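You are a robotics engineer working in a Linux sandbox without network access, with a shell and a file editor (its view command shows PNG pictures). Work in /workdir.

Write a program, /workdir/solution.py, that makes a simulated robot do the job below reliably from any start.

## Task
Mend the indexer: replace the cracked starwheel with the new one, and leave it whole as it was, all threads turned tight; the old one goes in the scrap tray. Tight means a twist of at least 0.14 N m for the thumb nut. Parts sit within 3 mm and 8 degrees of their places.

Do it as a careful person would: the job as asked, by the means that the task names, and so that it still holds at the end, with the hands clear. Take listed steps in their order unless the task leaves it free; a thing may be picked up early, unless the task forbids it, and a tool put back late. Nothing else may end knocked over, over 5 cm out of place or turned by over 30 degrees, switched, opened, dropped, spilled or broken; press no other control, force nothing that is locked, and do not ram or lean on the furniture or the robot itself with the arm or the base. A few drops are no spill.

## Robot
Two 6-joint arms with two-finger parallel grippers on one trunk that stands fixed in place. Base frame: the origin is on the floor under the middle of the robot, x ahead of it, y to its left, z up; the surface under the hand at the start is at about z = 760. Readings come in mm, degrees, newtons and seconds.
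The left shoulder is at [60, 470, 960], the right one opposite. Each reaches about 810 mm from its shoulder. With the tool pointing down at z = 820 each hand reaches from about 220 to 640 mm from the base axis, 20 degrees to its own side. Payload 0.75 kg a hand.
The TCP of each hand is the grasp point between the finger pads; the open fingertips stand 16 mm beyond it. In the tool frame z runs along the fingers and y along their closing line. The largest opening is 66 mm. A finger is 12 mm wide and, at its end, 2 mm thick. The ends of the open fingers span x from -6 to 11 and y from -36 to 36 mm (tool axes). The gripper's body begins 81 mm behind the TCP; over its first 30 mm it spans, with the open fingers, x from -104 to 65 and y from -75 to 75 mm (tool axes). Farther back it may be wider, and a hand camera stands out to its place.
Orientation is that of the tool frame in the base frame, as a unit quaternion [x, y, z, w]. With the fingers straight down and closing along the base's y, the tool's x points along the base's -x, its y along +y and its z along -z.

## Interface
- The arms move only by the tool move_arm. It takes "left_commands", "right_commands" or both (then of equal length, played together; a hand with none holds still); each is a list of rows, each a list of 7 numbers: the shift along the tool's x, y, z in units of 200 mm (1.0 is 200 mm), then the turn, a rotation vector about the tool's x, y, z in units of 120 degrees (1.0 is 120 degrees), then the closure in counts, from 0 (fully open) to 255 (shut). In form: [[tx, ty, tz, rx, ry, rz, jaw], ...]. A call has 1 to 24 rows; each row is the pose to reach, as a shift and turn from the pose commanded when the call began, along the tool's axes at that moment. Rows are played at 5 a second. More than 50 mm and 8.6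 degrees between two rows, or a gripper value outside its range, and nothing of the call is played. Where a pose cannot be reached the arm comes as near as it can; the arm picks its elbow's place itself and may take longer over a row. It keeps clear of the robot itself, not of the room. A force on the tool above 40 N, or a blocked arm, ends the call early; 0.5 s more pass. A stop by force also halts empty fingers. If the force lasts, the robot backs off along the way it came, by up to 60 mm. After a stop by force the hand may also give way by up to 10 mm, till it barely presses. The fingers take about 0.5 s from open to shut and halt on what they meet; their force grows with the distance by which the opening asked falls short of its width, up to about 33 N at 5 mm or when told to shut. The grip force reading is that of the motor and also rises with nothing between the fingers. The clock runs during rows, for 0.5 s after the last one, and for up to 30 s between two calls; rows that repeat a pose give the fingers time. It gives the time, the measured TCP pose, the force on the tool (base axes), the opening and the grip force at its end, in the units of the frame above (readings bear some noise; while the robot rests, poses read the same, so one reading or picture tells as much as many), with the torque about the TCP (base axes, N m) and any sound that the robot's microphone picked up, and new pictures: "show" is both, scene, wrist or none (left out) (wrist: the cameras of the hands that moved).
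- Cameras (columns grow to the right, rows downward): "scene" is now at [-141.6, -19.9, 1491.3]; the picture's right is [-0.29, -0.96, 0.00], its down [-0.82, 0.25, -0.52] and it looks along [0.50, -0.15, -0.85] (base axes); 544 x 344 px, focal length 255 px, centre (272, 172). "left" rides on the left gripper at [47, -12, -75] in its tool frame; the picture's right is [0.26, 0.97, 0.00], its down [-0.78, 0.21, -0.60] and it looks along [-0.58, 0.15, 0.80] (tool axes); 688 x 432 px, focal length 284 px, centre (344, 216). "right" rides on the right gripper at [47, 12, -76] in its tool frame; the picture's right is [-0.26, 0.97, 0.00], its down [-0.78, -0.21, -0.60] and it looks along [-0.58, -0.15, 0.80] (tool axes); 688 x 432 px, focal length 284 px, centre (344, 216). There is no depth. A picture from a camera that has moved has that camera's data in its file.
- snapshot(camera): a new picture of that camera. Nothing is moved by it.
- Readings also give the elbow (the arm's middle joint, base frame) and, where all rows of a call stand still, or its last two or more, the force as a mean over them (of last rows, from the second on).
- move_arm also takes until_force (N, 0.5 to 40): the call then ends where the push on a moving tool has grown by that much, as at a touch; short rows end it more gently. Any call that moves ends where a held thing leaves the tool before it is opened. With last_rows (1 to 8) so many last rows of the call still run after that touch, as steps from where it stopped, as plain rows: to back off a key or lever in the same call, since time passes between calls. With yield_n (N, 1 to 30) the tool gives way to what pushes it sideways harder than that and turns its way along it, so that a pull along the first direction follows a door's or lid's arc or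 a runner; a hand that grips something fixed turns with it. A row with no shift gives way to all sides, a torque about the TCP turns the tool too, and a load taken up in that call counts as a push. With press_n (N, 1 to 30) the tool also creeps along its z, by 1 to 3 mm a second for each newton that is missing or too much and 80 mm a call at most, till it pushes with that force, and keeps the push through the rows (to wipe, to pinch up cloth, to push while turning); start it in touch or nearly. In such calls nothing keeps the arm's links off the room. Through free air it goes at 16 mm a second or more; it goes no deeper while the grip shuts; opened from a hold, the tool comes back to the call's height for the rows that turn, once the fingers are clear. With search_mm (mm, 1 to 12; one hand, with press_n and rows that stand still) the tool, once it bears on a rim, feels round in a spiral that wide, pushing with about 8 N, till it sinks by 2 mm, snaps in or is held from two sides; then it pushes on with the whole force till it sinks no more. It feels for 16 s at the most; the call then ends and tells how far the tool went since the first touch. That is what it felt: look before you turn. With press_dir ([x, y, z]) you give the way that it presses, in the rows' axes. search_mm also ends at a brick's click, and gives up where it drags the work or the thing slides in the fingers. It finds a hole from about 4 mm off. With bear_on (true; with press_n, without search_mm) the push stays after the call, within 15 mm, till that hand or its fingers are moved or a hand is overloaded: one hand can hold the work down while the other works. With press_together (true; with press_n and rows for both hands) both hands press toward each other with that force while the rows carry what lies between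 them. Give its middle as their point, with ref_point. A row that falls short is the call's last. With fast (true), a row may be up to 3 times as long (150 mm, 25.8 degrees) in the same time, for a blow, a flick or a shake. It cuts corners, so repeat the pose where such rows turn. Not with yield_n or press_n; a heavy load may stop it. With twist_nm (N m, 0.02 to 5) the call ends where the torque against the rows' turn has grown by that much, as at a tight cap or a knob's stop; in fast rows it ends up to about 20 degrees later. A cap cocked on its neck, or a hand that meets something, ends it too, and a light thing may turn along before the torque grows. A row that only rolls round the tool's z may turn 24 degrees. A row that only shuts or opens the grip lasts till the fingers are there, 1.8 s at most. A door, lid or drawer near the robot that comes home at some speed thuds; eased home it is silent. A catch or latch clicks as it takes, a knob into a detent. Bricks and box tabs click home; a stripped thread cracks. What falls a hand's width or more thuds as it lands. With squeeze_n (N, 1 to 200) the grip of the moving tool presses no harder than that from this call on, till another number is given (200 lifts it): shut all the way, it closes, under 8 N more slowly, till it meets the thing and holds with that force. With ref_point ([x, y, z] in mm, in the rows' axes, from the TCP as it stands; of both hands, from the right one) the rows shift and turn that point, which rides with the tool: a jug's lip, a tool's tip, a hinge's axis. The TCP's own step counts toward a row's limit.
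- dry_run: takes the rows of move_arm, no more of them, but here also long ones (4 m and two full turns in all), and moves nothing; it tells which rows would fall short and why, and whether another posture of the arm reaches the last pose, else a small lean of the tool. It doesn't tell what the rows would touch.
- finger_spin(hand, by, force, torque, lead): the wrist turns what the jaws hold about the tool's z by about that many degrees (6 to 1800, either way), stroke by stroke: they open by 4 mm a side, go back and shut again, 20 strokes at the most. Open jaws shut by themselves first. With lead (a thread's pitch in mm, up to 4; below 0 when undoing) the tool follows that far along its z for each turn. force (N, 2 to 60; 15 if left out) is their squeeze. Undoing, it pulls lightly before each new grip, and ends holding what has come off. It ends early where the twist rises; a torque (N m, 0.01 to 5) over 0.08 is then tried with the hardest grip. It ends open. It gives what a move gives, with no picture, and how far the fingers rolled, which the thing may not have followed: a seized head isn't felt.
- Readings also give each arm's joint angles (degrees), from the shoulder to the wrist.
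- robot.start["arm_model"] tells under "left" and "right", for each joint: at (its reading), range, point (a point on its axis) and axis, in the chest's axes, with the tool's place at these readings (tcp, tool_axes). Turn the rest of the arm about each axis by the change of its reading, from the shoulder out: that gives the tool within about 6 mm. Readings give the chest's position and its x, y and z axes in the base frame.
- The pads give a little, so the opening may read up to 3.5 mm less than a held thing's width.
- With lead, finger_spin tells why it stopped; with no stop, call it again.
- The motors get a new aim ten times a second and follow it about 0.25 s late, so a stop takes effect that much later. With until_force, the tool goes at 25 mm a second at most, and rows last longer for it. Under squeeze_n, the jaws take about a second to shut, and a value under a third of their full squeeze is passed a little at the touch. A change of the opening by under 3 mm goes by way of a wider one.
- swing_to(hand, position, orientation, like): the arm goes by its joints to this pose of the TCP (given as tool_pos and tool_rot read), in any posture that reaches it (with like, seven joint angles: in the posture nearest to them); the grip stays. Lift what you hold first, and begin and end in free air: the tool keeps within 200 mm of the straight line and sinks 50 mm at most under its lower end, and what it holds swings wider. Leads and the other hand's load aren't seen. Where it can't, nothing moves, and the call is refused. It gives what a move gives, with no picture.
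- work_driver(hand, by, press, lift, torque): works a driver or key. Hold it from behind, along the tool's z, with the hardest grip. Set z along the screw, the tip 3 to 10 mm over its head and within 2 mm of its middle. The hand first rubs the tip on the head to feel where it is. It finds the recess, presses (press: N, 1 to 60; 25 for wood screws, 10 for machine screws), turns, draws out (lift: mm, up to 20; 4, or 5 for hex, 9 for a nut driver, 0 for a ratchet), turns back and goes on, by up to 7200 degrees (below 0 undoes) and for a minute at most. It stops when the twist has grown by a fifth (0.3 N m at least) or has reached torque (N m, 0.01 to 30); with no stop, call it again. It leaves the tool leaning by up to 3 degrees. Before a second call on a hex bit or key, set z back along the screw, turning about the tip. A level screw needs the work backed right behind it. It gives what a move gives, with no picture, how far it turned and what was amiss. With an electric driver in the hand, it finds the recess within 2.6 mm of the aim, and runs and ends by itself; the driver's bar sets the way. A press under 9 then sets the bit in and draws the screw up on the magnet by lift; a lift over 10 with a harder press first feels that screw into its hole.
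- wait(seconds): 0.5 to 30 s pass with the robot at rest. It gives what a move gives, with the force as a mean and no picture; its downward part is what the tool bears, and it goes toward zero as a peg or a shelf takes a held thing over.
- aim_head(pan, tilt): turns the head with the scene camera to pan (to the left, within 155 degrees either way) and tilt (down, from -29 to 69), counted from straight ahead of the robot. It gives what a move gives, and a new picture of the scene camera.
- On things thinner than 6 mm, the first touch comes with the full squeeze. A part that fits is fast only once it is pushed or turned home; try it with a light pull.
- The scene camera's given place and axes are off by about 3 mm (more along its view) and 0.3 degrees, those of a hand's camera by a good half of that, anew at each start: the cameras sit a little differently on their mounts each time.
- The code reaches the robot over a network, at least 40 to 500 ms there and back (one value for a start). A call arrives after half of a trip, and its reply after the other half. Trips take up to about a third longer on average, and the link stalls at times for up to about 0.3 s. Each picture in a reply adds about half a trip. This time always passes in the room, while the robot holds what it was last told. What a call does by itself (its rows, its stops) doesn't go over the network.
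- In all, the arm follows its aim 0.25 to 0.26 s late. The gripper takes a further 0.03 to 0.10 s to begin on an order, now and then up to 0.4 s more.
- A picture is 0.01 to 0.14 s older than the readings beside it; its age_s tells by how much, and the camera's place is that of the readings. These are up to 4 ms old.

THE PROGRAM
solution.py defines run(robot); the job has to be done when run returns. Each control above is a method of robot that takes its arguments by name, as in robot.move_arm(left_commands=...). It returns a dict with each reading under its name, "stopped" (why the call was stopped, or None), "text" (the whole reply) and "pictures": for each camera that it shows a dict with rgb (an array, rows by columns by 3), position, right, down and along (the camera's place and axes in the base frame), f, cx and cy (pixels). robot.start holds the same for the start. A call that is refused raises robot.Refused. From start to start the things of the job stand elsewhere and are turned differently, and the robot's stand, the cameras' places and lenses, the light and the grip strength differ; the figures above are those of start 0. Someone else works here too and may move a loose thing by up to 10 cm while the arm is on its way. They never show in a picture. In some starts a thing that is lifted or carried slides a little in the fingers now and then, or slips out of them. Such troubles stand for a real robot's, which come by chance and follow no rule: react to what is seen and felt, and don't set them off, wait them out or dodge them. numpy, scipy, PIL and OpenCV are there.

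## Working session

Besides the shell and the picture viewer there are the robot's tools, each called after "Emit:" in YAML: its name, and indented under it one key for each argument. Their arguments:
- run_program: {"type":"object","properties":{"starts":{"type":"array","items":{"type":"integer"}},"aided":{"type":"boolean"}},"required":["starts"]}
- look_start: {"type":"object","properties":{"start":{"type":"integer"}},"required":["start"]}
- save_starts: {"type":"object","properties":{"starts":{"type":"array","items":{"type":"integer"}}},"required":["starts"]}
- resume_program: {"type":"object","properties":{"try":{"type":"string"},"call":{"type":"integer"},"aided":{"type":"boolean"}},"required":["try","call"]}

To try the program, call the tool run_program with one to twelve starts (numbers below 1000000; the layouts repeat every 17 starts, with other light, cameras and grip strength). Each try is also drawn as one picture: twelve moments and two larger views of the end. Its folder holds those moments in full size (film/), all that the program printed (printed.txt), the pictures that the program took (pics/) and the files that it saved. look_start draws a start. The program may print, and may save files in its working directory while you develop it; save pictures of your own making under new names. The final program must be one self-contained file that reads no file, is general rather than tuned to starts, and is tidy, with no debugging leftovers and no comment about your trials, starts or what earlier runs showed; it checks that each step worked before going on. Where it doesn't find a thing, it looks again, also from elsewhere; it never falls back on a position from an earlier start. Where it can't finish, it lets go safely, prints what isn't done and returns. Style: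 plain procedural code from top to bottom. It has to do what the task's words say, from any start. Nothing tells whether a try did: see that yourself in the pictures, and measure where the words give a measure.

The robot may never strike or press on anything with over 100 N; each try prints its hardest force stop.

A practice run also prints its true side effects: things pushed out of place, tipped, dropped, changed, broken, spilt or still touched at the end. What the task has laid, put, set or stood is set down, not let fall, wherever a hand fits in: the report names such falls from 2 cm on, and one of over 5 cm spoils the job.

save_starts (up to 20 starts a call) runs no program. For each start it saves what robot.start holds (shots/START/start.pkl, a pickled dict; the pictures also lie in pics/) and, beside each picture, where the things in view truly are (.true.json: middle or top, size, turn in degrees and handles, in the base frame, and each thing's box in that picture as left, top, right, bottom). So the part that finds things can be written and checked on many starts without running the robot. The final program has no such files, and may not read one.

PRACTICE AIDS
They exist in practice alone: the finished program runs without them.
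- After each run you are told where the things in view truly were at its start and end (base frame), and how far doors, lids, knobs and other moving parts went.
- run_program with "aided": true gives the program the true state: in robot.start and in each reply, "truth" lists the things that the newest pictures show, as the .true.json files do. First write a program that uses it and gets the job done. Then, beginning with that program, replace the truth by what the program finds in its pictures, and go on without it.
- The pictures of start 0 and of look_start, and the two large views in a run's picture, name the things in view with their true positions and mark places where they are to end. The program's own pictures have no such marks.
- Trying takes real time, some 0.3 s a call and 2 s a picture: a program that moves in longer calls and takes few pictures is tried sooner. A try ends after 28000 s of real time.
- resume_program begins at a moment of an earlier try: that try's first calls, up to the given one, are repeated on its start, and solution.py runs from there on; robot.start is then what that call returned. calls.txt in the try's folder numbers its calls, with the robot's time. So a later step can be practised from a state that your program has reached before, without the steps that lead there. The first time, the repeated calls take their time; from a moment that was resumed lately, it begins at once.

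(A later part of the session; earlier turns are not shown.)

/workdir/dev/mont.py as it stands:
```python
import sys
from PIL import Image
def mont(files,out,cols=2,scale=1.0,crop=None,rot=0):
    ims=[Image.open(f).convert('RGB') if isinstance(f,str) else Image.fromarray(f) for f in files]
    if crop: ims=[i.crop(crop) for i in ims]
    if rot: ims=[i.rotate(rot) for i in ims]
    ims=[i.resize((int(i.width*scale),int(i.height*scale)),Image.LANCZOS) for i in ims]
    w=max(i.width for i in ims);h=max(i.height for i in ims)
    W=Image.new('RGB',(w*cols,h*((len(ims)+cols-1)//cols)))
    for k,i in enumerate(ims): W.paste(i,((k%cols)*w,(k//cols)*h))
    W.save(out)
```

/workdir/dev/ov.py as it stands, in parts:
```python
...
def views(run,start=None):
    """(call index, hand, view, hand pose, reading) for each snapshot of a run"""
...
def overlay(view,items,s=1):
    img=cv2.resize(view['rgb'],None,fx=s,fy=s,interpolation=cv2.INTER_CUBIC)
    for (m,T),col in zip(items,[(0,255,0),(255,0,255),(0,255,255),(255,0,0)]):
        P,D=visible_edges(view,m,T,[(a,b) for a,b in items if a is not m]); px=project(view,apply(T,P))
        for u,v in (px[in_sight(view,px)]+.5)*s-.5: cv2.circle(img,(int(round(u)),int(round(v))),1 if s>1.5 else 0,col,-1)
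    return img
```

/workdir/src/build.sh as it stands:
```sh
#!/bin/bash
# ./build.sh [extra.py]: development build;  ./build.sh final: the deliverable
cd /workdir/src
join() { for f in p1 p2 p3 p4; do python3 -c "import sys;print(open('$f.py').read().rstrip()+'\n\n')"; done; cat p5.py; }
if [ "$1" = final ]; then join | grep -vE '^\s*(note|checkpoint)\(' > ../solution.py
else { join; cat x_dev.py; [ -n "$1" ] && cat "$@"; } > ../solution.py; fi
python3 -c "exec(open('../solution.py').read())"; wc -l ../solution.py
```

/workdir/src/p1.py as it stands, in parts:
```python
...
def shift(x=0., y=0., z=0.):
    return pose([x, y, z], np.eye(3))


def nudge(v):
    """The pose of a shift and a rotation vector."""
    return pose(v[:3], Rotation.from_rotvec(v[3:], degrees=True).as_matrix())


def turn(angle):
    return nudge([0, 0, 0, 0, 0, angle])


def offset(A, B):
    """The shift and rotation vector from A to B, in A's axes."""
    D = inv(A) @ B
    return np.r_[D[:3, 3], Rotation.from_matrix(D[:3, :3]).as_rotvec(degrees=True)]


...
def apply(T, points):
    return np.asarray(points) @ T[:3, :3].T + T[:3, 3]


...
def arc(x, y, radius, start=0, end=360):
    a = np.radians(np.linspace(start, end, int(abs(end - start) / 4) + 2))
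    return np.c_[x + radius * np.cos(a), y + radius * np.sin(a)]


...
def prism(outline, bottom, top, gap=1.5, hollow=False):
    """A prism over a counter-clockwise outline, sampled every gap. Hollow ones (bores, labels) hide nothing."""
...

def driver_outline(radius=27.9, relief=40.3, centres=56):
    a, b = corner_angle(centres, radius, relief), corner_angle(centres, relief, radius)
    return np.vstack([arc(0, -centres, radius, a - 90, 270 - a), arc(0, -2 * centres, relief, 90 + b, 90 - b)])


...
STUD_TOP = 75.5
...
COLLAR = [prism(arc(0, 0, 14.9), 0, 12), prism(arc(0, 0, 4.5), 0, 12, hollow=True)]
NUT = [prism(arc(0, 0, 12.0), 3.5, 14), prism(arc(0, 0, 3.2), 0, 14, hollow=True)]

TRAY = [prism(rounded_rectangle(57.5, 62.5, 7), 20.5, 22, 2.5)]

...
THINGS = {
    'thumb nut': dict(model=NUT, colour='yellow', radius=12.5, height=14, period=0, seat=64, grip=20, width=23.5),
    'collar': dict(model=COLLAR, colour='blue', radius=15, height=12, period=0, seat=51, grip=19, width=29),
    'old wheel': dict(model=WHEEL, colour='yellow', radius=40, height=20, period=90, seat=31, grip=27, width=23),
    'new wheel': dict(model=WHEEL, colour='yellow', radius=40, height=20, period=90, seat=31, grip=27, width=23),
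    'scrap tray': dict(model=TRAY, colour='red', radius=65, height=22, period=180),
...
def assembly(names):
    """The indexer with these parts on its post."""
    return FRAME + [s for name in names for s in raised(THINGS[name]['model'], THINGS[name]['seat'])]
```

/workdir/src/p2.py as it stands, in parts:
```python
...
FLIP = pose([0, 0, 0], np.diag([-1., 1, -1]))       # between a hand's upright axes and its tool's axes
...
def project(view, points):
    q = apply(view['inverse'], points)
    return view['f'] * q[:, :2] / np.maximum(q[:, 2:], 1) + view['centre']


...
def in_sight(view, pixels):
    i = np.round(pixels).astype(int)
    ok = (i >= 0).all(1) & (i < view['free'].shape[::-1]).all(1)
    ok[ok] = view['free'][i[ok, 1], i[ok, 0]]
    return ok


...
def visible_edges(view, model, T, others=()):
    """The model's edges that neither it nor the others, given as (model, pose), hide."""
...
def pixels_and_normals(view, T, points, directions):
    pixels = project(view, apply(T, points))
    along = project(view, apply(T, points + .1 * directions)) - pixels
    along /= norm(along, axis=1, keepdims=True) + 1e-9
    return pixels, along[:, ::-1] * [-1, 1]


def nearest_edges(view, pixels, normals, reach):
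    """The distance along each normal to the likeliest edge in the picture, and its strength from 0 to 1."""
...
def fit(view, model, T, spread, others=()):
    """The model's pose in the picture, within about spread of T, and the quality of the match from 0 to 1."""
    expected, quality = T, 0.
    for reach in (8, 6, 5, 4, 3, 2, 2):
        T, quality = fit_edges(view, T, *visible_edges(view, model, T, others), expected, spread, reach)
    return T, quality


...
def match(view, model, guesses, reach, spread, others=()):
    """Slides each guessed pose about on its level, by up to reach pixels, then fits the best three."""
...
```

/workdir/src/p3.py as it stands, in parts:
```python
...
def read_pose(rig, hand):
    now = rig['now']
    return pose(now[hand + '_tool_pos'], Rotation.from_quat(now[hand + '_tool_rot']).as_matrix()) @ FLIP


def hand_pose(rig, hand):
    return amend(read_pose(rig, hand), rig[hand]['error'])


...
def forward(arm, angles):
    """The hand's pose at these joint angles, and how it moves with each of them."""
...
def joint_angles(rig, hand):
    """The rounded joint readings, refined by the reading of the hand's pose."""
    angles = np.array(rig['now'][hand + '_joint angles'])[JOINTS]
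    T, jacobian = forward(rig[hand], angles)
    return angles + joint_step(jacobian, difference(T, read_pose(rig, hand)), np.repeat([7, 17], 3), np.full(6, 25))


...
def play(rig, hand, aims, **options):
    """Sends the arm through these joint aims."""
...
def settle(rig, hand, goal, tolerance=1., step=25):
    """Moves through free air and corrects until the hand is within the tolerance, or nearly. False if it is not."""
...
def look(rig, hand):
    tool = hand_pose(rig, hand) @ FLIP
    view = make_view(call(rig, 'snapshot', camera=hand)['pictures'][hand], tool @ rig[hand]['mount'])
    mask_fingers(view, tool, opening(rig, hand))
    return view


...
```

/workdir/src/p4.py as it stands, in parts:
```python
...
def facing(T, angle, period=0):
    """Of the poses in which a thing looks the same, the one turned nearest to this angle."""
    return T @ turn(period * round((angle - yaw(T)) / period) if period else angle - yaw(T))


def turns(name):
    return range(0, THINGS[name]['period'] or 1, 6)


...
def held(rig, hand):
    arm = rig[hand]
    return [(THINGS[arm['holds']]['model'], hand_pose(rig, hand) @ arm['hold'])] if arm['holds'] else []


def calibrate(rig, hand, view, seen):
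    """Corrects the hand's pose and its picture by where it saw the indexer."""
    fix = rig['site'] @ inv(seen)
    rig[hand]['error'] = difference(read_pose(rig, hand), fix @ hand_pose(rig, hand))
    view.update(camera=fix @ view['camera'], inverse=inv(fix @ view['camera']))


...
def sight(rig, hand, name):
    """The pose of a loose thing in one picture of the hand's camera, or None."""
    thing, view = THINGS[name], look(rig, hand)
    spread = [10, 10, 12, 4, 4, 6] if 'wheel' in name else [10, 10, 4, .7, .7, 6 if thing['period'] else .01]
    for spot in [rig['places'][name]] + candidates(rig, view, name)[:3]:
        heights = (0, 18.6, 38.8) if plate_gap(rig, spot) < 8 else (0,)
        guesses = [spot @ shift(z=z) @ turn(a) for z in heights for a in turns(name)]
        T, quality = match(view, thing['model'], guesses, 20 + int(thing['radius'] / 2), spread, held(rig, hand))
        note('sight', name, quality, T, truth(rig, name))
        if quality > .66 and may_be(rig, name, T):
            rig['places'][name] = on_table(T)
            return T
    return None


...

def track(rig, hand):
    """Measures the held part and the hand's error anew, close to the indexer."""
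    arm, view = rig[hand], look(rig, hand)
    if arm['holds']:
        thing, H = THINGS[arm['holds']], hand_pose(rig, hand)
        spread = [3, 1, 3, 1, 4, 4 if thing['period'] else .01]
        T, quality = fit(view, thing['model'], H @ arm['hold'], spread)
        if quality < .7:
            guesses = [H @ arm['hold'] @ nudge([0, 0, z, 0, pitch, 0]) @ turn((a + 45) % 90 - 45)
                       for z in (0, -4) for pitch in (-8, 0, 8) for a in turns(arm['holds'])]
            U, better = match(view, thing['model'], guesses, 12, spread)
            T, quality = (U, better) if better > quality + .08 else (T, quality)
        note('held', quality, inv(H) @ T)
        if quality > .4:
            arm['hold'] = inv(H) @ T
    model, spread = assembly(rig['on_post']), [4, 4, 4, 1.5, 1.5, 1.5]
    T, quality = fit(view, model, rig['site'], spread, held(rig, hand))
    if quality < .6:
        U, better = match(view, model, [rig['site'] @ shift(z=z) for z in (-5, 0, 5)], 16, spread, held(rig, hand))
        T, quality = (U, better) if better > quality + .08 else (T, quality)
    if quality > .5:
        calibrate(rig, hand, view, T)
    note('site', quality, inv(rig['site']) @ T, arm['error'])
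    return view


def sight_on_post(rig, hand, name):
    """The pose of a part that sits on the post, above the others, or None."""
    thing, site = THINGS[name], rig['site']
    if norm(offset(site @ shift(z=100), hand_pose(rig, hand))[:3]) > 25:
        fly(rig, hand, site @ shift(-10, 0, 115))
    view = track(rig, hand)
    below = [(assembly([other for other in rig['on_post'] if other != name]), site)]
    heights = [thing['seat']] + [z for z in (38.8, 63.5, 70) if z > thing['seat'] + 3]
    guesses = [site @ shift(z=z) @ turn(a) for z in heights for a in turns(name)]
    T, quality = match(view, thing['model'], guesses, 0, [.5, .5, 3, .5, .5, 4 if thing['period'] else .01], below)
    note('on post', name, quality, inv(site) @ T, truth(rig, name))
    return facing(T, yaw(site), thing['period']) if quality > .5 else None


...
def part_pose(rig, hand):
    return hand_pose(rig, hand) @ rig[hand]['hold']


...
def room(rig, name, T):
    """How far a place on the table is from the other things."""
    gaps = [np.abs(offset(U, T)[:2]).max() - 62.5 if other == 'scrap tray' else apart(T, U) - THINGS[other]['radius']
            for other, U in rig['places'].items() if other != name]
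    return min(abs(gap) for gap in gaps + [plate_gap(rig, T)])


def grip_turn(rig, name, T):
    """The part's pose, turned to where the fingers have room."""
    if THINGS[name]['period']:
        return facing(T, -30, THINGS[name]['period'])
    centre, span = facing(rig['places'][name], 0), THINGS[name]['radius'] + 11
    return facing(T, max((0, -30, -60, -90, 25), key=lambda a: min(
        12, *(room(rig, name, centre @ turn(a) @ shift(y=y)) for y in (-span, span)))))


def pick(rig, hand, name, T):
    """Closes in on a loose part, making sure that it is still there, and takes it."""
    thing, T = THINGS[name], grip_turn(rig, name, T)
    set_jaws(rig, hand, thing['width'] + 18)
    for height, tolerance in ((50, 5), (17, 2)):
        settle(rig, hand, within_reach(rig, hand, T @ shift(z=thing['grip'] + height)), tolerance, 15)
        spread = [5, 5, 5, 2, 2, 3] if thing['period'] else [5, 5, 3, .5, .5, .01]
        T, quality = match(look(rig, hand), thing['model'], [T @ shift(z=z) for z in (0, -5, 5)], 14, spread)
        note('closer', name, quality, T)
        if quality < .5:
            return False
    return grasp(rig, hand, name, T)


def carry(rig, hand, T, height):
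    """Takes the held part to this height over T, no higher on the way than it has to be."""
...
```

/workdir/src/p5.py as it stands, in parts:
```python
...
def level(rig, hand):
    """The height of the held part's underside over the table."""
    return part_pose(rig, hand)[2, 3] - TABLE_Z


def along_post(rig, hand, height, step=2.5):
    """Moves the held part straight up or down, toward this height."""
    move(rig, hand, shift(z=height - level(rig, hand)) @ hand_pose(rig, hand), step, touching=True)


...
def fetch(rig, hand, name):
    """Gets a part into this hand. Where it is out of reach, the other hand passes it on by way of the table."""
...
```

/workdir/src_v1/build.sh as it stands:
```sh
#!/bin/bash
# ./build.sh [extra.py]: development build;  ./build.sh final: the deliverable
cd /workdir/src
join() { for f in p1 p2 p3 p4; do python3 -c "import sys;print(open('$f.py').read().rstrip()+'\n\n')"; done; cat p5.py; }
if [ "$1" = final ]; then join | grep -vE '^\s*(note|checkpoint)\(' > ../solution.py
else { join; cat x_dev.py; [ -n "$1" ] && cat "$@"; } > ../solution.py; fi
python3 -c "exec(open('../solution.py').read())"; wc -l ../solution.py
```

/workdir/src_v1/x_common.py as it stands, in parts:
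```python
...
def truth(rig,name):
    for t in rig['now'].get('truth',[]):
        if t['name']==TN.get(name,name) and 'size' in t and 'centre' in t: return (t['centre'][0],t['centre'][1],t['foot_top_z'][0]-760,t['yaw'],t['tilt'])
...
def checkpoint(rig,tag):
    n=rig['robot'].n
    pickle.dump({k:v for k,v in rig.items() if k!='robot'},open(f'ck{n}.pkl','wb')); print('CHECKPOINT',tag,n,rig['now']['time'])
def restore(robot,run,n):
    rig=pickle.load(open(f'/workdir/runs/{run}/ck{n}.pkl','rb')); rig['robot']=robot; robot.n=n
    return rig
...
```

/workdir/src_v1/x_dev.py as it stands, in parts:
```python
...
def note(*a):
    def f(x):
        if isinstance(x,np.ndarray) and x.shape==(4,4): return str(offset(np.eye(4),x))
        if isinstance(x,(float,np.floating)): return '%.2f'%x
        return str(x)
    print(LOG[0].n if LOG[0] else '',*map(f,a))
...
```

```bash
cd /workdir/dev && cat > nutfit.py <<'E'
from ov import *
def nutmodel(ro,depth,bot,top,rb):
    a=np.radians(np.arange(0,360,360/14/6)); r=ro-depth*np.abs(np.sin(7*a))
    return [prism(np.c_[r*np.cos(a),r*np.sin(a)],bot,top,.7),prism(arc(0,0,rb),0,top,.7,hollow=True)]
items=[]
for run,idx in (('016_start4',(13,17)),('016_start6',None),('015_start1',(7,10))):
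    V=views(run)
    for i,h,v,H,n in V[1:3]:
        S=shift(*H[:2,3],760)
        if i==V[1][0]: S=shift(10,0,0)@S
        m=assembly(['old wheel','collar'])
        T,q=match(v,m,[S@shift(z=z)@turn(a) for z in(-6,0,6) for a in(-4,0,4)],44,[20,20,20,6,6,6],[(NUT,S@shift(z=64))])
        for _ in range(2): T,q=fit(v,m,T,[5,5,5,3,3,3],[(NUT,T@shift(z=64))])
        print(run,i,q); items.append((v,T))
def score(p,show=False):
    m=nutmodel(*p); tot=[]; ims=[]
    for v,S in items:
        T,q=match(v,m,[S@shift(z=64)@turn(a) for a in np.arange(0,25.7,4)],0,[.5,.5,.05,.1,.1,4])
        P,D=visible_edges(v,m,T); px,nm=pixels_and_normals(v,T,P,D); ok=in_sight(v,px); d,s=nearest_edges(v,px[ok],nm[ok],2)
        tot.append(np.mean(s*np.exp(-(d/.6)**2)))
        if show:
            U,q2=fit(v,m,T,[3,3,5,.5,.5,4]); U0,q0=fit(v,NUT,T,[3,3,5,.5,.5,.01]); print(q,offset(S,U),q2,'| round',offset(S,U0),q0)
            c=project(v,apply(T,[[0,0,10]]))[0].astype(int)*5; ims.append(overlay(v,[(m,T)],5)[max(0,c[1]-220):c[1]+220,c[0]-220:c[0]+220])
    if show: mont(ims,'/workdir/pics/m1.png',3)
    return np.mean(tot)
p=[12.5,.9,5,14,3.2]; steps=[.1,.15,.7,.3,.15]; best=score(p)
for it in range(3):
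    for k in range(5):
        for sg in(1,-1):
            while True:
                r=list(p); r[k]+=sg*steps[k]; s=score(r)
                if s>best: p,best=r,s
                else: break
    print(np.round(p,2).tolist(),best)
score(p,True)
E
time python3 nutfit.py
```

```text
016_start4 13 0.8928176795580111
016_start4 17 0.8776671408250356
016_start6 13 0.9128878281622912
016_start6 16 0.9117647058823529
015_start1 7 0.9263038548752834
015_start1 10 0.9097320169252469
[12.6, 0.9, 5.0, 14.0, 3.2] 0.5891788026005566
[12.6, 0.9, 5.0, 14.0, 3.2] 0.5891788026005566
[12.6, 0.9, 5.0, 14.0, 3.2] 0.5891788026005566
0.9461883408071748 [-0.3  0.1 63.8  0.   0.   0.4] 0.9372197309417041 | round [-0.2  0.1 63.7  0.  -0.   1.1] 0.8350515463917526
0.8341013824884793 [ 0.3  0.5 63.7 -0.  -0.  -0.4] 0.7935779816513762 | round [ 0.2  0.3 63.7  0.   0.   0.9] 0.7473684210526316
0.91324200913242 [-0.4 -0.  63.8  0.   0.  -0.1] 0.9041095890410958 | round [-0.2 -0.  63.7  0.   0.  -0.1] 0.8367346938775511
0.9023255813953488 [-0.   0.4 63.7 -0.  -0.   0. ] 0.9069767441860465 | round [-0.   0.2 63.5 -0.  -0.   0.1] 0.8229166666666666
0.9366515837104072 [-0.4  0.2 63.8  0.   0.1  0.3] 0.918552036199095 | round [-0.1  0.1 63.4  0.   0.   1.3] 0.8865979381443299
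0.8761467889908257 [ 0.2  0.5 63.6  0.   0.  -0.2] 0.8657407407407407 | round [ 0.1  0.4 63.8 -0.   0.   0.6] 0.7708333333333334
real	0m13.672s
user	0m12.787s
sys	0m0.594s
```

View /workdir/pics/m1.png

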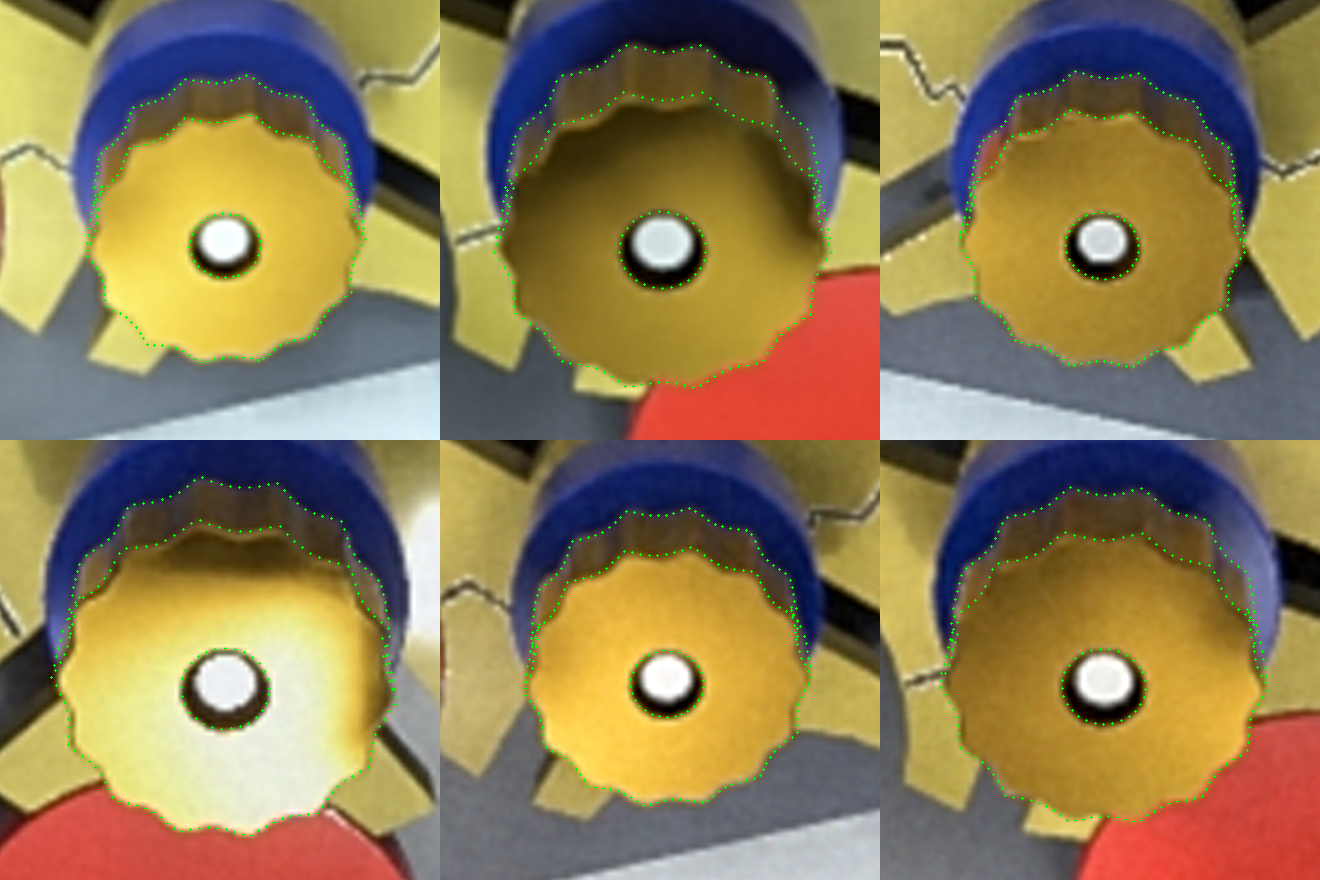

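```bash
cd /workdir/dev && grep "thumb nut" ../runs/016_start6/printed.txt | grep -v "grasp\|undo" | head; grep -n "held\|aim\|down\|wigg\|seat" ../runs/016_start6/printed.txt | cut -c1-150 | tail -32; cat > nutfit2.py <<'E'
from ov import *
exec(open('nutfit.py').read().split('items=[]')[0])
FL=nutmodel(12.6,.9,5,14,3.2); R5=[prism(arc(0,0,12.05),5,14),prism(arc(0,0,3.2),0,14,hollow=True)]
for run in ('016_start4','016_start6','015_start1'):
    for i,h,v,H,n in views(run):
        w=n[h+'_grip_width']
        t=[t for t in n['truth'] if t['name']=='thumb nut' and 'size' in t]
        if 22<w<24.5 and t and t[0]['centre'][2]>840:
            G=H@shift(z=-20); out=[]
            for m,per in((NUT,0),(R5,0),(FL,1)):
                T,q=match(v,m,[G@turn(a) for a in (np.arange(0,25.7,4) if per else [0])],0,[3,1,3,1,4,4 if per else .01]); out+=[offset(H,T)[:5],round(q,2)]
            print(run,i,*out,'truth dz',t[0]['foot_top_z'][0]-H[2,3])
E
python3 nutfit2.py
```

```text
13 on post thumb nut 0.86 [-0.   0.  63.4  0.  -0.  -0. ] (410.0, 112.0, 64.0, -90.0, 0)
110 put thumb nut 4 [300.8 115.5 760.    0.    0.   -0.2] (297.0, 116.0, 0.0, -106.0, 0)
CHECKPOINT taking off the thumb nut 110 165.6
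251 sight thumb nut 0.88 [299.4 115.5 758.5  -0.    0.   -0.2] (297.0, 116.0, 0.0, -106.0, 0)
254 closer thumb nut 0.93 [300.1 115.3 758.7  -0.    0.    0. ]
256 closer thumb nut 0.78 [300.3 115.  758.8  -0.   -0.    0. ]
368 on post thumb nut 0.76 [-0.1 -0.1 62.7  0.  -0.   0. ] (410.0, 112.0, 64.0, -121.0, 0)
CHECKPOINT screwing the thumb nut tight 368 533.5
48:104 held 0.70 [ -0.7  -0.  -21.   -0.    0.6   0.2]
58:124 held 0.94 [  0.7   0.1 -19.1  -0.1   0.9  -0.2]
69:147 held 0.91 [ -0.8  -0.  -27.2  -0.3  -0.2   0. ]
85:209 held 0.89 [  0.6   0.1 -25.9   0.    0.2   0.2]
87:212 held 0.88 [  0.6   0.1 -25.9  -0.    0.2   0.2]
89:212 aim [ 0.1  0.7 80.4 -0.1  0.1 -0.2] (410.0, 113.0, 81.0, 0.0, 0)
90:213 down 75.50 [ 0.4  0.5 70.7 -0.  -0.  -0.1] [0.9, 0.0, 2.2] (410.0, 113.0, 71.0, 0.0, 0)
91:214 down 63.50 [ 0.7  0.1 58.2 -0.2 -0.   0. ] [0.4, -1.2, 2.1] (410.0, 112.0, 59.0, 0.0, 0)
92:215 down 38.80 [ 1.1 -0.3 33.6 -0.  -0.   0. ] [0.7, -0.9, 1.9] (410.0, 112.0, 35.0, 0.0, 0)
93:216 seat [ 1.  -0.1 30.1 -0.  -0.   0. ] [-2.2, 1.4, 7.9] (410.0, 112.0, 31.0, 0.0, 0)
101:234 held 0.94 [ -0.3   0.2 -19.3   0.1   1.3   0. ]
103:238 held 0.89 [ -0.4   0.2 -19.2   0.2   1.3   0. ]
105:238 aim [-1.1 -0.6 81.5  0.4 -0.   0.1] (408.0, 112.0, 82.0, -92.0, 2)
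106:241 held 0.91 [ -0.4   0.2 -19.2   0.3   1.3   0. ]
108:241 aim [ 0.6 -0.1 82.   0.3 -0.2  0. ] (410.0, 112.0, 82.0, -92.0, 2)
109:242 down 75.50 [ 1.2 -0.  70.   0.3 -0.2  0. ] [-0.1, -0.3, 2.5] (410.0, 112.0, 70.0, -92.0, 2)
110:243 down 63.50 [ 0.9 -0.  58.2  0.3 -0.2  0. ] [-0.8, -2.3, 1.9] (410.0, 112.0, 58.0, -92.0, 2)
111:244 seat [ 1.4 -0.4 50.7  0.1 -0.3 -0.1] [-0.3, 0.0, 7.2] (410.0, 112.0, 51.0, -92.0, 2)
119:261 held 0.63 [  0.2   0.1 -19.4   0.1  -0.1  -0.1]
121:263 held 0.70 [ -0.    0.1 -19.3   0.1   0.   -0.1]
123:263 aim [-0.3 -0.7 82.   0.2  0.8  0.2] (409.0, 111.0, 83.0, -105.0, 0)
124:264 down 75.50 [ 1.1 -2.1 73.8  0.1  0.4  0.3] [1.0, 0.3, 6.0] (410.0, 110.0, 75.0, -105.0, 1)
125:265 wiggled 75.50 [ 0.5 -0.2 68.2  0.3  0.6  0. ] [-1.3, 1.3, 0.6] (410.0, 112.0, 70.0, -105.0, 0)
126:266 seat [ 0.7 -0.3 68.1  0.3  0.6  0. ] [-1.1, 2.5, 4.9] (410.0, 112.0, 70.0, -105.0, 0)
016_start4 128 [  0.    0.  -21.6  -0.    1.1] 0.68 [ -0.3   0.1 -21.4  -0.    1.2] 0.76 [ -0.5  -0.  -21.8  -0.2   3.6] 0.99 truth dz -23.399999999999977
016_start4 289 [  0.2  -0.  -20.5   0.    0.2] 0.71 [ -0.5  -0.  -19.9  -0.    1.1] 0.72 [ -0.8  -0.  -20.   -0.1   3.1] 0.98 truth dz -21.5
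016_start4 294 [  0.3  -0.  -20.7   0.    0. ] 0.76 [ -0.5   0.  -19.9   0.    1. ] 0.79 [ -0.6  -0.  -20.2  -0.1   2.9] 0.95 truth dz -20.100000000000023
016_start6 104 [ -0.8  -0.  -20.8  -0.    0.7] 0.66 [ -0.6   0.  -21.   -0.    0.6] 0.69 [ -1.3  -0.1 -21.   -0.4   3.4] 0.99 truth dz -21.799999999999955
016_start6 261 [  0.3   0.1 -19.7  -0.    0.1] 0.6 [  0.    0.1 -19.5  -0.    0. ] 0.55 [ -1.3   0.  -17.9  -0.3   2.6] 0.94 truth dz -18.399999999999977
016_start6 263 [ -0.    0.1 -19.4  -0.    0.2] 0.7 [ -0.3   0.1 -19.2  -0.    0.5] 0.64 [ -1.3   0.  -17.8  -0.3   2.6] 0.97 truth dz -18.799999999999955
015_start1 113 [ -1.   -0.2 -20.6   0.1   0.7] 0.69 [ -1.3  -0.1 -20.3   0.    1.3] 0.71 [ -1.6  -0.1 -20.5   0.2   3.4] 0.92 truth dz -17.200000000000045
```

```bash
cd /workdir/dev && cat > nutfit3.py <<'E'
from ov import *
exec(open('nutfit.py').read().split('items=[]')[0])
Ms=[nutmodel(12.6,.9,5,14,3.2),nutmodel(12.5,.9,4.5,14,3.2),nutmodel(12.4,.9,4.5,14,3.2)]
for run in ('016_start4','016_start6','015_start1'):
    for i,h,v,H,n in views(run):
        w=n[h+'_grip_width']
        t=[t for t in n['truth'] if t['name']=='thumb nut' and 'size' in t]
        if 22<w<24.5 and t and t[0]['centre'][2]>840:
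            G=H@shift(z=-20); out=[]
            for m in Ms:
                T,q=match(v,m,[G@turn(a) for a in np.arange(0,25.7,4)],0,[3,1,3,.15,.15,4]); out+=[offset(H,T)[:5],round(q,2)]
            print(run,i,*out,'truth dz %.1f'%(t[0]['foot_top_z'][0]-H[2,3]))
        if 28<w<30:
            G=H@shift(z=-19); out=[]
            for sp in (4,.15):
                T,q=fit(v,COLLAR,G,[3,1,3,.15,sp,.01]); out+=[offset(H,T)[:5],round(q,2)]
            for pitch in (4,8):
                T,q=fit(v,COLLAR,G@nudge([0,0,0,0,pitch,0]),[3,1,3,.15,.15,.01]); out+=[round(q,2)]
            print('   collar',i,*out)
E
python3 nutfit3.py
```

```text
016_start4 128 [  0.2   0.  -22.3  -0.    0. ] 0.85 [  0.2   0.1 -22.1  -0.   -0. ] 0.87 [ -0.2   0.1 -21.5  -0.   -0. ] 0.89 truth dz -23.4
   collar 148 [ -0.8  -0.1 -21.   -0.    1.5] 0.89 [ -0.7  -0.1 -21.   -0.    0. ] 0.88 0.75 0.57
   collar 264 [ -0.8  -0.  -18.4  -0.    1.4] 0.91 [ -0.7  -0.1 -18.4  -0.    0. ] 0.85 0.76 0.53
   collar 267 [ -0.8  -0.  -18.3  -0.    1.3] 0.88 [ -0.8  -0.1 -18.3  -0.    0. ] 0.86 0.72 0.51
016_start4 289 [ -0.3   0.1 -20.2   0.   -0. ] 0.88 [ -0.2   0.  -20.2   0.    0. ] 0.91 [ -0.5   0.1 -19.7   0.    0. ] 0.92 truth dz -21.5
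016_start4 294 [ -0.3   0.  -20.3   0.   -0. ] 0.89 [ -0.2   0.  -20.2   0.    0. ] 0.92 [ -0.5   0.1 -19.7   0.    0. ] 0.88 truth dz -20.1
016_start6 104 [ -0.7  -0.  -21.4  -0.    0. ] 0.88 [ -0.7  -0.1 -21.1   0.    0. ] 0.89 [ -1.1  -0.1 -20.5   0.   -0. ] 0.87 truth dz -21.8
   collar 124 [  0.7   0.2 -19.2  -0.    0.9] 0.95 [  0.7   0.2 -19.2   0.    0. ] 0.9 0.73 0.57
   collar 234 [ -0.3   0.1 -19.3   0.    1.4] 0.94 [ -0.2   0.2 -19.3   0.    0. ] 0.86 0.75 0.64
   collar 238 [ -0.3   0.1 -19.3   0.    1. ] 0.91 [ -0.2   0.2 -19.3   0.    0. ] 0.91 0.72 0.6
   collar 241 [ -0.4   0.1 -19.2   0.    0.8] 0.94 [ -0.3   0.1 -19.2   0.    0. ] 0.93 0.73 0.57
016_start6 261 [ -1.   0. -18.   0.  -0.] 0.79 [ -0.9   0.  -17.9   0.   -0. ] 0.81 [ -1.2  -0.1 -17.4   0.    0. ] 0.83 truth dz -18.4
016_start6 263 [ -1.  -0. -18.   0.   0.] 0.84 [ -1.1   0.  -17.7  -0.   -0. ] 0.85 [ -1.    0.1 -17.6  -0.    0. ] 0.87 truth dz -18.8
015_start1 113 [ -1.1  -0.1 -20.8   0.    0. ] 0.75 [ -1.1  -0.1 -20.5   0.    0. ] 0.77 [ -1.4  -0.  -20.    0.    0. ] 0.8 truth dz -17.2
   collar 133 [ -0.2  -0.3 -19.6  -0.    1.1] 0.95 [ -0.1  -0.3 -19.7   0.    0. ] 0.9 0.74 0.56
   collar 232 [ -1.5  -0.3 -20.    0.    2.1] 0.92 [ -1.3  -0.3 -20.1   0.    0. ] 0.88 0.9 0.63
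   collar 237 [ -1.5  -0.2 -19.8   0.    0.8] 0.85 [ -1.4  -0.2 -20.    0.    0. ] 0.84 0.89 0.64
```

```bash
cd /workdir/src && cat > ed.py <<'E'
def sub(f, a, b):
    s=open(f).read(); assert s.count(a)==1,(f,a,s.count(a))
    open(f,'w').write(s.replace(a,b))
def between(f, a, b, new):
    s=open(f).read(); i=s.index(a); j=s.index(b,i+1) if b else len(s)
    open(f,'w').write(s[:i]+new+s[j:])
E
python3 - <<'E'
from ed import *
sub('p1.py','''def driver_outline(''','''def fluted_outline(radius=12.5, depth=.9, flutes=14):
    a = np.linspace(0, 2 * np.pi, 6 * flutes, endpoint=False)
    return np.c_[np.cos(a), np.sin(a)] * np.c_[radius - depth * np.abs(np.sin(a * flutes / 2))]


def driver_outline(''')
sub('p1.py',"NUT = [prism(arc(0, 0, 12.0), 3.5, 14), prism(arc(0, 0, 3.2), 0, 14, hollow=True)]\n\n","NUT = [prism(fluted_outline(), 4.5, 14, .7), prism(arc(0, 0, 3.2), 0, 14, .7, hollow=True)]\n")
sub('p1.py',"height=14, period=0, seat=64","height=14, period=360 / 14, seat=64")
sub('p4.py','''    return range(0, THINGS[name]['period'] or 1, 6)
''','''    """All the ways in which a thing may be turned, in small steps."""
    period = THINGS[name]['period']
    return np.arange(-period / 2, period / 2, 6) if period else [0]


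def leeway(name):
    """How far a loose thing's pose may be from a guess. Only large things show their height and lean well."""
    radius = THINGS[name]['radius']
    return [10, 10, radius / 3.5, radius / 20, radius / 20, 5]
''')
sub('p4.py','''    spread = [10, 10, 12, 4, 4, 6] if 'wheel' in name else [10, 10, 4, .7, .7, 6 if thing['period'] else .01]
''','')
sub('p4.py',"20 + int(thing['radius'] / 2), spread, held","20 + int(thing['radius'] / 2), leeway(name), held")
between('p4.py','def track(','def sight_on_post','''def track_held(rig, hand, view):
    """Measures how the held part sits in the fingers."""
    arm, H = rig[hand], hand_pose(rig, hand)
    model, guesses = THINGS[arm['holds']]['model'], [H @ arm['hold'] @ turn(a) for a in [0, *turns(arm['holds'])]]
    T, quality = match(view, model, guesses, 4, [3, 1, 3, .15, .15, 4])
    if quality < .75:
        guesses = [U @ nudge([0, 0, z, 0, pitch, 0]) for U in guesses for z in (0, -4) for pitch in (-8, 0, 8)]
        U, better = match(view, model, guesses, 12, [3, 1, 3, 1, 4, 4])
        T, quality = (U, better) if better > quality + .15 else (T, quality)
    note('held', quality, inv(H) @ T)
    if quality > .4:
        arm['hold'] = facing(inv(H) @ T, 0, THINGS[arm['holds']]['period'])


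def track(rig, hand):
    """Measures the hand's error anew, close to the indexer, and the part that it holds."""
    view, model, spread = look(rig, hand), assembly(rig['on_post']), [4, 4, 4, 1.5, 1.5, 1.5]
    if rig[hand]['holds']:
        track_held(rig, hand, view)
    T, quality = fit(view, model, rig['site'], spread, held(rig, hand))
    if quality < .6:
        U, better = match(view, model, [rig['site'] @ shift(z=z) for z in (-5, 0, 5)], 16, spread, held(rig, hand))
        T, quality = (U, better) if better > quality + .08 else (T, quality)
    if quality > .5:
        calibrate(rig, hand, view, T)
    note('site', quality, inv(rig['site']) @ T, rig[hand]['error'])
    return view


''')
sub('p4.py',"[.5, .5, 3, .5, .5, 4 if thing['period'] else .01]","[.5, .5, 3, .3, .3, 4]")
between('p4.py','def grip_turn','def pick(','''def grip_turn(rig, name, T):
    """The part's pose, turned to where the fingers have room."""
    centre, span = facing(rig['places'][name], 0), THINGS[name]['radius'] + 11
    angle = -30 if 'wheel' in name else max((0, -30, -60, -90, 25), key=lambda a: min(
        12, *(room(rig, name, centre @ turn(a) @ shift(y=y)) for y in (-span, span))))
    return facing(T, angle, THINGS[name]['period'])


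''')
sub('p4.py','''        spread = [5, 5, 5, 2, 2, 3] if thing['period'] else [5, 5, 3, .5, .5, .01]
        T, quality = match(look(rig, hand), thing['model'], [T @ shift(z=z) for z in (0, -5, 5)], 14, spread)
''','''        guesses = [T @ shift(z=z) @ turn(a) for z in (0, -5, 5) for a in (0, -8, 8)]
        T, quality = match(look(rig, hand), thing['model'], guesses, 14, leeway(name))
''')
E
cat > x5.py <<'E'
def show(rig,h,tag): note(tag,offset(rig['site'],part_pose(rig,h)),rig['now'][h+'_contact_force'],truth(rig,rig[h]['holds']),'t',rig['now']['time'])
def pressed(rig,h,aims,**kw):
    down_dir=(read_pose(rig,h)@FLIP)[:3,:3].T@[0,0,-1]
    play(rig,h,aims,press_dir=down_dir.tolist(),**kw); print('   ',rig['now']['text'].split('time:')[0].replace('\n',' '))
    rig[h]['aim']=joint_angles(rig,h)+[0,.5,0,0,0,0]
def spiral(rig,h,radius):
    aim=rig[h]['aim']; sway=inv(forward(rig[h],aim)[1][:2,3:5]); aims=[]
    for k in range(1,24):
        r,a=radius*min(1,k/14,(24-k)/2),k*np.pi/4
        aims.append(aim+np.r_[0,0,0,sway@[r*np.cos(a),r*np.sin(a)],0])
    return aims+[aim]
def main(robot):
    rig=restore(robot,'016_start4',275); h='right'; arm=rig[h]
    fetch(rig,h,'thumb nut'); carry(rig,h,rig['site'],STUD_TOP+12); track(rig,h); checkpoint(rig,'over')
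    for mode in ('search','press'):
      for dx,dy in((0,0),(2,0),(0,2),(-2,0),(0,-2)):
        settle(rig,h,rig['site']@shift(dx,dy,STUD_TOP+4)@inv(arm['hold']),.8,6); show(rig,h,f'AIM {mode} {dx} {dy}')
        if mode=='search': pressed(rig,h,[arm['aim']]*8,press_n=6,search_mm=4)
        else:
            pressed(rig,h,[arm['aim']]*6,press_n=4); show(rig,h,'  touch')
            if level(rig,h)>73: pressed(rig,h,spiral(rig,h,3.5),press_n=4)
        show(rig,h,'  result')
        along_post(rig,h,STUD_TOP+10,4)
E
./build.sh x5.py
```

```text
1201 ../solution.py
```

Emit:
resume_program:
  try: "016_start4"
  call: 275
  aided: true

```text
start 4: the program ran to its end; ended at 592 s after 89 calls; force stops 0; side effects: geneva nut is still touched; picture: runs/017_start4/film.png
truly, at the start (base frame, mm): new starwheel middle [480.0, -241.0, 770.0], turned -161.0 degrees; thrust collar middle [460.0, -38.0, 817.0], turned -90.0 degrees; thumb nut middle [460.0, -38.0, 831.0], turned -90.0 degrees; cracked starwheel middle [460.0, -38.0, 801.0], turned -90.0 degrees; scrap tray top [370.0, 120.0, 764.0], turned -90.0 degrees; scrap tray middle [370.0, 120.0, 771.0], turned -90.0 degrees; driver disc middle [462.0, -95.0, 794.0], turned to 0.0 degrees (shut 0.0, open 360.0); indexer leaflet middle [545.0, 297.0, 893.0], turned -91.0 degrees
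truly, at the end (base frame, mm): new starwheel middle [460.0, -38.0, 801.0], turned -91.0 degrees; thrust collar middle [460.0, -38.0, 817.0], turned -91.0 degrees; thumb nut middle [461.0, -37.0, 856.0], turned -94.0 degrees; cracked starwheel middle [373.0, 114.0, 774.0], turned -91.0 degrees; scrap tray top [370.0, 120.0, 764.0], turned -90.0 degrees; driver disc middle [462.0, -95.0, 794.0], turned to 0.0 degrees (shut 0.0, open 360.0); scrap tray middle [370.0, 120.0, 771.0], turned -90.0 degrees; indexer leaflet middle [545.0, 297.0, 893.0], turned -91.0 degrees; model railcar middle [873.0, -18.0, 802.0], turned -93.0 degrees; rail car board middle [866.0, -148.0, 783.0], turned -90.0 degrees; model tram middle [869.0, -184.0, 798.0], turned -93.0 degrees
truly, parts that move: driver disc turns from 0 (shut) to 360 (open) degrees: 0 at the start, 0 to 0 on the way, 0 at the end
0, 77.0, -94.0, 1) t 472.80
    
308   result [-0.2 -0.3 69.6  0.8 -1.1  0.8] [11.3, 13.8, 5.0] (460.0, -38.0, 70.0, -93.0, 0) t 490.80
      310 move r [462.8 -45.1 853.8] [ 1.4  7.4  6.4  1.2 -1.2  0.3] [-9.6, -9.7, -0.3] 23.1
      311 move r [469.6 -43.3 854.3] [-5.4  5.6  5.9  0.6 -0.1  0.7] [6.5, 3.5, 0.4] 23.1
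      312 move r [460.  -33.7 868.6] [ 4.2 -4.  -8.4 -0.5 -0.1 -0.6] [-2.3, -2.3, -3.0] 23.1
316 AIM search 0 -2 [-0.  -1.8 80.7  0.4 -0.2 -0.1] [5.5, 5.9, 1.0] (460.0, -39.0, 81.0, -94.0, 1) t 500.20
    
317   result [ 0.  -0.  68.   1.8 -2.3 -0.3] [16.0, 20.9, 1.6] (460.0, -38.0, 70.0, -94.0, 0) t 518.40
      319 move r [464.  -51.1 853.4] [ 0.2 15.4  6.8  2.2 -2.   1.1] [-8.4, -9.7, -0.2] 23.1
      324 move r [463.9 -36.5 851.9] [ 0.3  0.8  8.3  0.2 -0.3  0.1] [7.1, 7.6, -2.2] 23.1
327 AIM press 0 0 [ 0.3  0.3 79.   0.4 -0.1 -0. ] [3.1, 2.9, 1.0] (461.0, -37.0, 80.0, -93.0, 1) t 529.90
    
328   touch [ 1.5  1.7 74.4  0.9 -0.6 -0.1] [3.1, 3.2, 10.0] (462.0, -36.0, 76.0, -93.0, 1) t 531.70
    
329   result [-0.3 -0.2 68.1  0.  -0.2  0.1] [-6.9, -7.9, 5.5] (460.0, -38.0, 70.0, -94.0, 0) t 537.20
335 AIM press 2 0 [ 2.4 -1.  77.7  0.4 -0.2 -0.1] [0.7, -0.5, -1.1] (463.0, -39.0, 79.0, -94.0, 0) t 543.20
    
336   touch [ 3.4  0.1 74.6  0.8 -0.6 -0.1] [6.7, 6.6, 7.4] (464.0, -38.0, 76.0, -94.0, 1) t 545.00
    
337   result [ 4.5  1.3 74.5  1.2 -1.5  0.4] [4.4, 3.3, 10.1] (465.0, -37.0, 76.0, -93.0, 2) t 550.50
341 AIM press 0 2 [ 0.4  2.4 79.8  0.  -0.1  0.1] [9.2, 11.4, -2.3] (461.0, -35.0, 81.0, -94.0, 0) t 555.20
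    
342   touch [ 1.4  3.6 74.4  0.7 -0.7  0. ] [7.1, 9.3, 4.6] (462.0, -34.0, 76.0, -94.0, 1) t 557.10
    
343   result [ 2.7  8.  70.8  1.9 -1.9  0.3] [0.0, 0.8, 7.9] (463.0, -30.0, 72.0, -94.0, 3) t 562.70
      345 move r [463.1 -36.5 852. ] [-0.9  0.8  8.2  0.2 -0.3  0.3] [0.2, 0.7, 1.6] 23.1
350 AIM press -2 0 [-0.9  1.1 80.8  0.6 -0.5 -0. ] [10.3, 10.8, -0.5] (460.0, -36.0, 82.0, -94.0, 1) t 570.50
    
351   touch [-0.4  1.3 73.4  0.9 -1.1  0. ] [7.1, 5.9, 5.3] (460.0, -37.0, 75.0, -94.0, 1) t 572.30
    
352   result [ 0.1  0.  67.8  0.8 -1.2 -0.1] [-4.0, -5.1, 9.9] (460.0, -38.0, 70.0, -94.0, 0) t 577.90
362 AIM press 0 -2 [ 0.1 -2.3 79.2  0.   0.1  0.1] [7.9, 7.0, -1.2] (460.0, -40.0, 80.0, -94.0, 1) t 588.40
    
363   touch [-0.2 -0.3 68.   0.3 -0.2  0.1] [8.7, 10.1, 2.1] (460.0, -38.0, 70.0, -94.0, 0) t 590.30
363   result [-0.2 -0.3 68.   0.3 -0.2  0.1] [8.7, 10.1, 2.1] (460.0, -38.0, 70.0, -94.0, 0) t 590.30
```

```bash
cd /workdir; cut -c1-260 runs/$(ls runs | tail -1)/printed.txt
```

```text
278 sight thumb nut 0.84 [ 350.9 -114.7  758.5   -0.    -0.   -14.6] (347.0, -117.0, 0.0, -105.0, 0)
281 closer thumb nut 0.96 [ 349.9 -114.3  759.7   -0.    -0.    10.5]
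283 closer thumb nut 0.94 [ 349.7 -114.   759.5   -0.    -0.1   10.3]
285 grasp thumb nut 23.70 [  0.4   0.  -20.    0.1  -0.3   0.1]
289 held 0.88 [ -0.    0.  -20.7   0.1  -0.3 -11. ]
289 site 0.71 [ 0.   0.1 -0.4 -0.1 -0.7  0.1] [ 3.9  3.  -1.7 -1.3 -1.7 -1.4]
CHECKPOINT over 289 435.5
290 AIM search 0 0 [-0.7  0.4 78.7  0.  -0.2 -0.4] [12.5, 11.2, -1.4] (460.0, -37.0, 79.0, -93.0, 1) t 437.10
      STOP 291 stopped in row 8 (right hand): it sank and bears again, or is held from two sides; the commanded pose is now the measured one
    
291   result [-0.1 -0.2 69.1  0.7 -1.4  0. ] [6.6, 4.8, 4.1] (460.0, -38.0, 70.0, -93.0, 0) t 444.30
296 AIM search 2 0 [ 0.9 -0.4 80.2 -0.1  0.3 -0. ] [-6.0, -4.5, -1.0] (461.0, -38.0, 77.0, -94.0, 4) t 450.10
      STOP 297 stopped in row 8 (right hand): it sank and bears again, or is held from two sides; the commanded pose is now the measured one
    
297   result [-0.3 -0.2 71.3  1.2 -0.9  0.1] [4.9, 4.9, 1.6] (460.0, -38.0, 70.0, -94.0, 0) t 456.10
299 AIM search 0 2 [-0.2  1.6 80.3 -0.1  0.1  0.2] [-9.1, -9.5, -0.2] (460.0, -36.0, 78.0, -94.0, 1) t 459.00
      STOP 300 stopped in row 8 (right hand): it sank and bears again, or is held from two sides; the commanded pose is now the measured one
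    
300   result [-0.4 -0.4 71.5  0.6 -1.1  0. ] [5.0, 5.2, 3.4] (460.0, -38.0, 70.0, -94.0, 0) t 465.90
307 AIM search -2 0 [-2.9 -0.6 78.7 -0.1  0.2 -0.1] [-6.4, -7.0, -1.0] (458.0, -38.0, 77.0, -94.0, 1) t 472.80
    
308   result [-0.2 -0.3 69.6  0.8 -1.1  0.8] [11.3, 13.8, 5.0] (460.0, -38.0, 70.0, -93.0, 0) t 490.80
      310 move r [462.8 -45.1 853.8] [ 1.4  7.4  6.4  1.2 -1.2  0.3] [-9.6, -9.7, -0.3] 23.1
      311 move r [469.6 -43.3 854.3] [-5.4  5.6  5.9  0.6 -0.1  0.7] [6.5, 3.5, 0.4] 23.1
      312 move r [460.  -33.7 868.6] [ 4.2 -4.  -8.4 -0.5 -0.1 -0.6] [-2.3, -2.3, -3.0] 23.1
316 AIM search 0 -2 [-0.  -1.8 80.7  0.4 -0.2 -0.1] [5.5, 5.9, 1.0] (460.0, -39.0, 81.0, -94.0, 1) t 500.20
    
317   result [ 0.  -0.  68.   1.8 -2.3 -0.3] [16.0, 20.9, 1.6] (460.0, -38.0, 70.0, -94.0, 0) t 518.40
      319 move r [464.  -51.1 853.4] [ 0.2 15.4  6.8  2.2 -2.   1.1] [-8.4, -9.7, -0.2] 23.1
      324 move r [463.9 -36.5 851.9] [ 0.3  0.8  8.3  0.2 -0.3  0.1] [7.1, 7.6, -2.2] 23.1
327 AIM press 0 0 [ 0.3  0.3 79.   0.4 -0.1 -0. ] [3.1, 2.9, 1.0] (461.0, -37.0, 80.0, -93.0, 1) t 529.90
    
328   touch [ 1.5  1.7 74.4  0.9 -0.6 -0.1] [3.1, 3.2, 10.0] (462.0, -36.0, 76.0, -93.0, 1) t 531.70
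    
329   result [-0.3 -0.2 68.1  0.  -0.2  0.1] [-6.9, -7.9, 5.5] (460.0, -38.0, 70.0, -94.0, 0) t 537.20
335 AIM press 2 0 [ 2.4 -1.  77.7  0.4 -0.2 -0.1] [0.7, -0.5, -1.1] (463.0, -39.0, 79.0, -94.0, 0) t 543.20
    
336   touch [ 3.4  0.1 74.6  0.8 -0.6 -0.1] [6.7, 6.6, 7.4] (464.0, -38.0, 76.0, -94.0, 1) t 545.00
    
337   result [ 4.5  1.3 74.5  1.2 -1.5  0.4] [4.4, 3.3, 10.1] (465.0, -37.0, 76.0, -93.0, 2) t 550.50
341 AIM press 0 2 [ 0.4  2.4 79.8  0.  -0.1  0.1] [9.2, 11.4, -2.3] (461.0, -35.0, 81.0, -94.0, 0) t 555.20
    
342   touch [ 1.4  3.6 74.4  0.7 -0.7  0. ] [7.1, 9.3, 4.6] (462.0, -34.0, 76.0, -94.0, 1) t 557.10
    
343   result [ 2.7  8.  70.8  1.9 -1.9  0.3] [0.0, 0.8, 7.9] (463.0, -30.0, 72.0, -94.0, 3) t 562.70
      345 move r [463.1 -36.5 852. ] [-0.9  0.8  8.2  0.2 -0.3  0.3] [0.2, 0.7, 1.6] 23.1
350 AIM press -2 0 [-0.9  1.1 80.8  0.6 -0.5 -0. ] [10.3, 10.8, -0.5] (460.0, -36.0, 82.0, -94.0, 1) t 570.50
    
351   touch [-0.4  1.3 73.4  0.9 -1.1  0. ] [7.1, 5.9, 5.3] (460.0, -37.0, 75.0, -94.0, 1) t 572.30
    
352   result [ 0.1  0.  67.8  0.8 -1.2 -0.1] [-4.0, -5.1, 9.9] (460.0, -38.0, 70.0, -94.0, 0) t 577.90
362 AIM press 0 -2 [ 0.1 -2.3 79.2  0.   0.1  0.1] [7.9, 7.0, -1.2] (460.0, -40.0, 80.0, -94.0, 1) t 588.40
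    
363   touch [-0.2 -0.3 68.   0.3 -0.2  0.1] [8.7, 10.1, 2.1] (460.0, -38.0, 70.0, -94.0, 0) t 590.30
363   result [-0.2 -0.3 68.   0.3 -0.2  0.1] [8.7, 10.1, 2.1] (460.0, -38.0, 70.0, -94.0, 0) t 590.30
```

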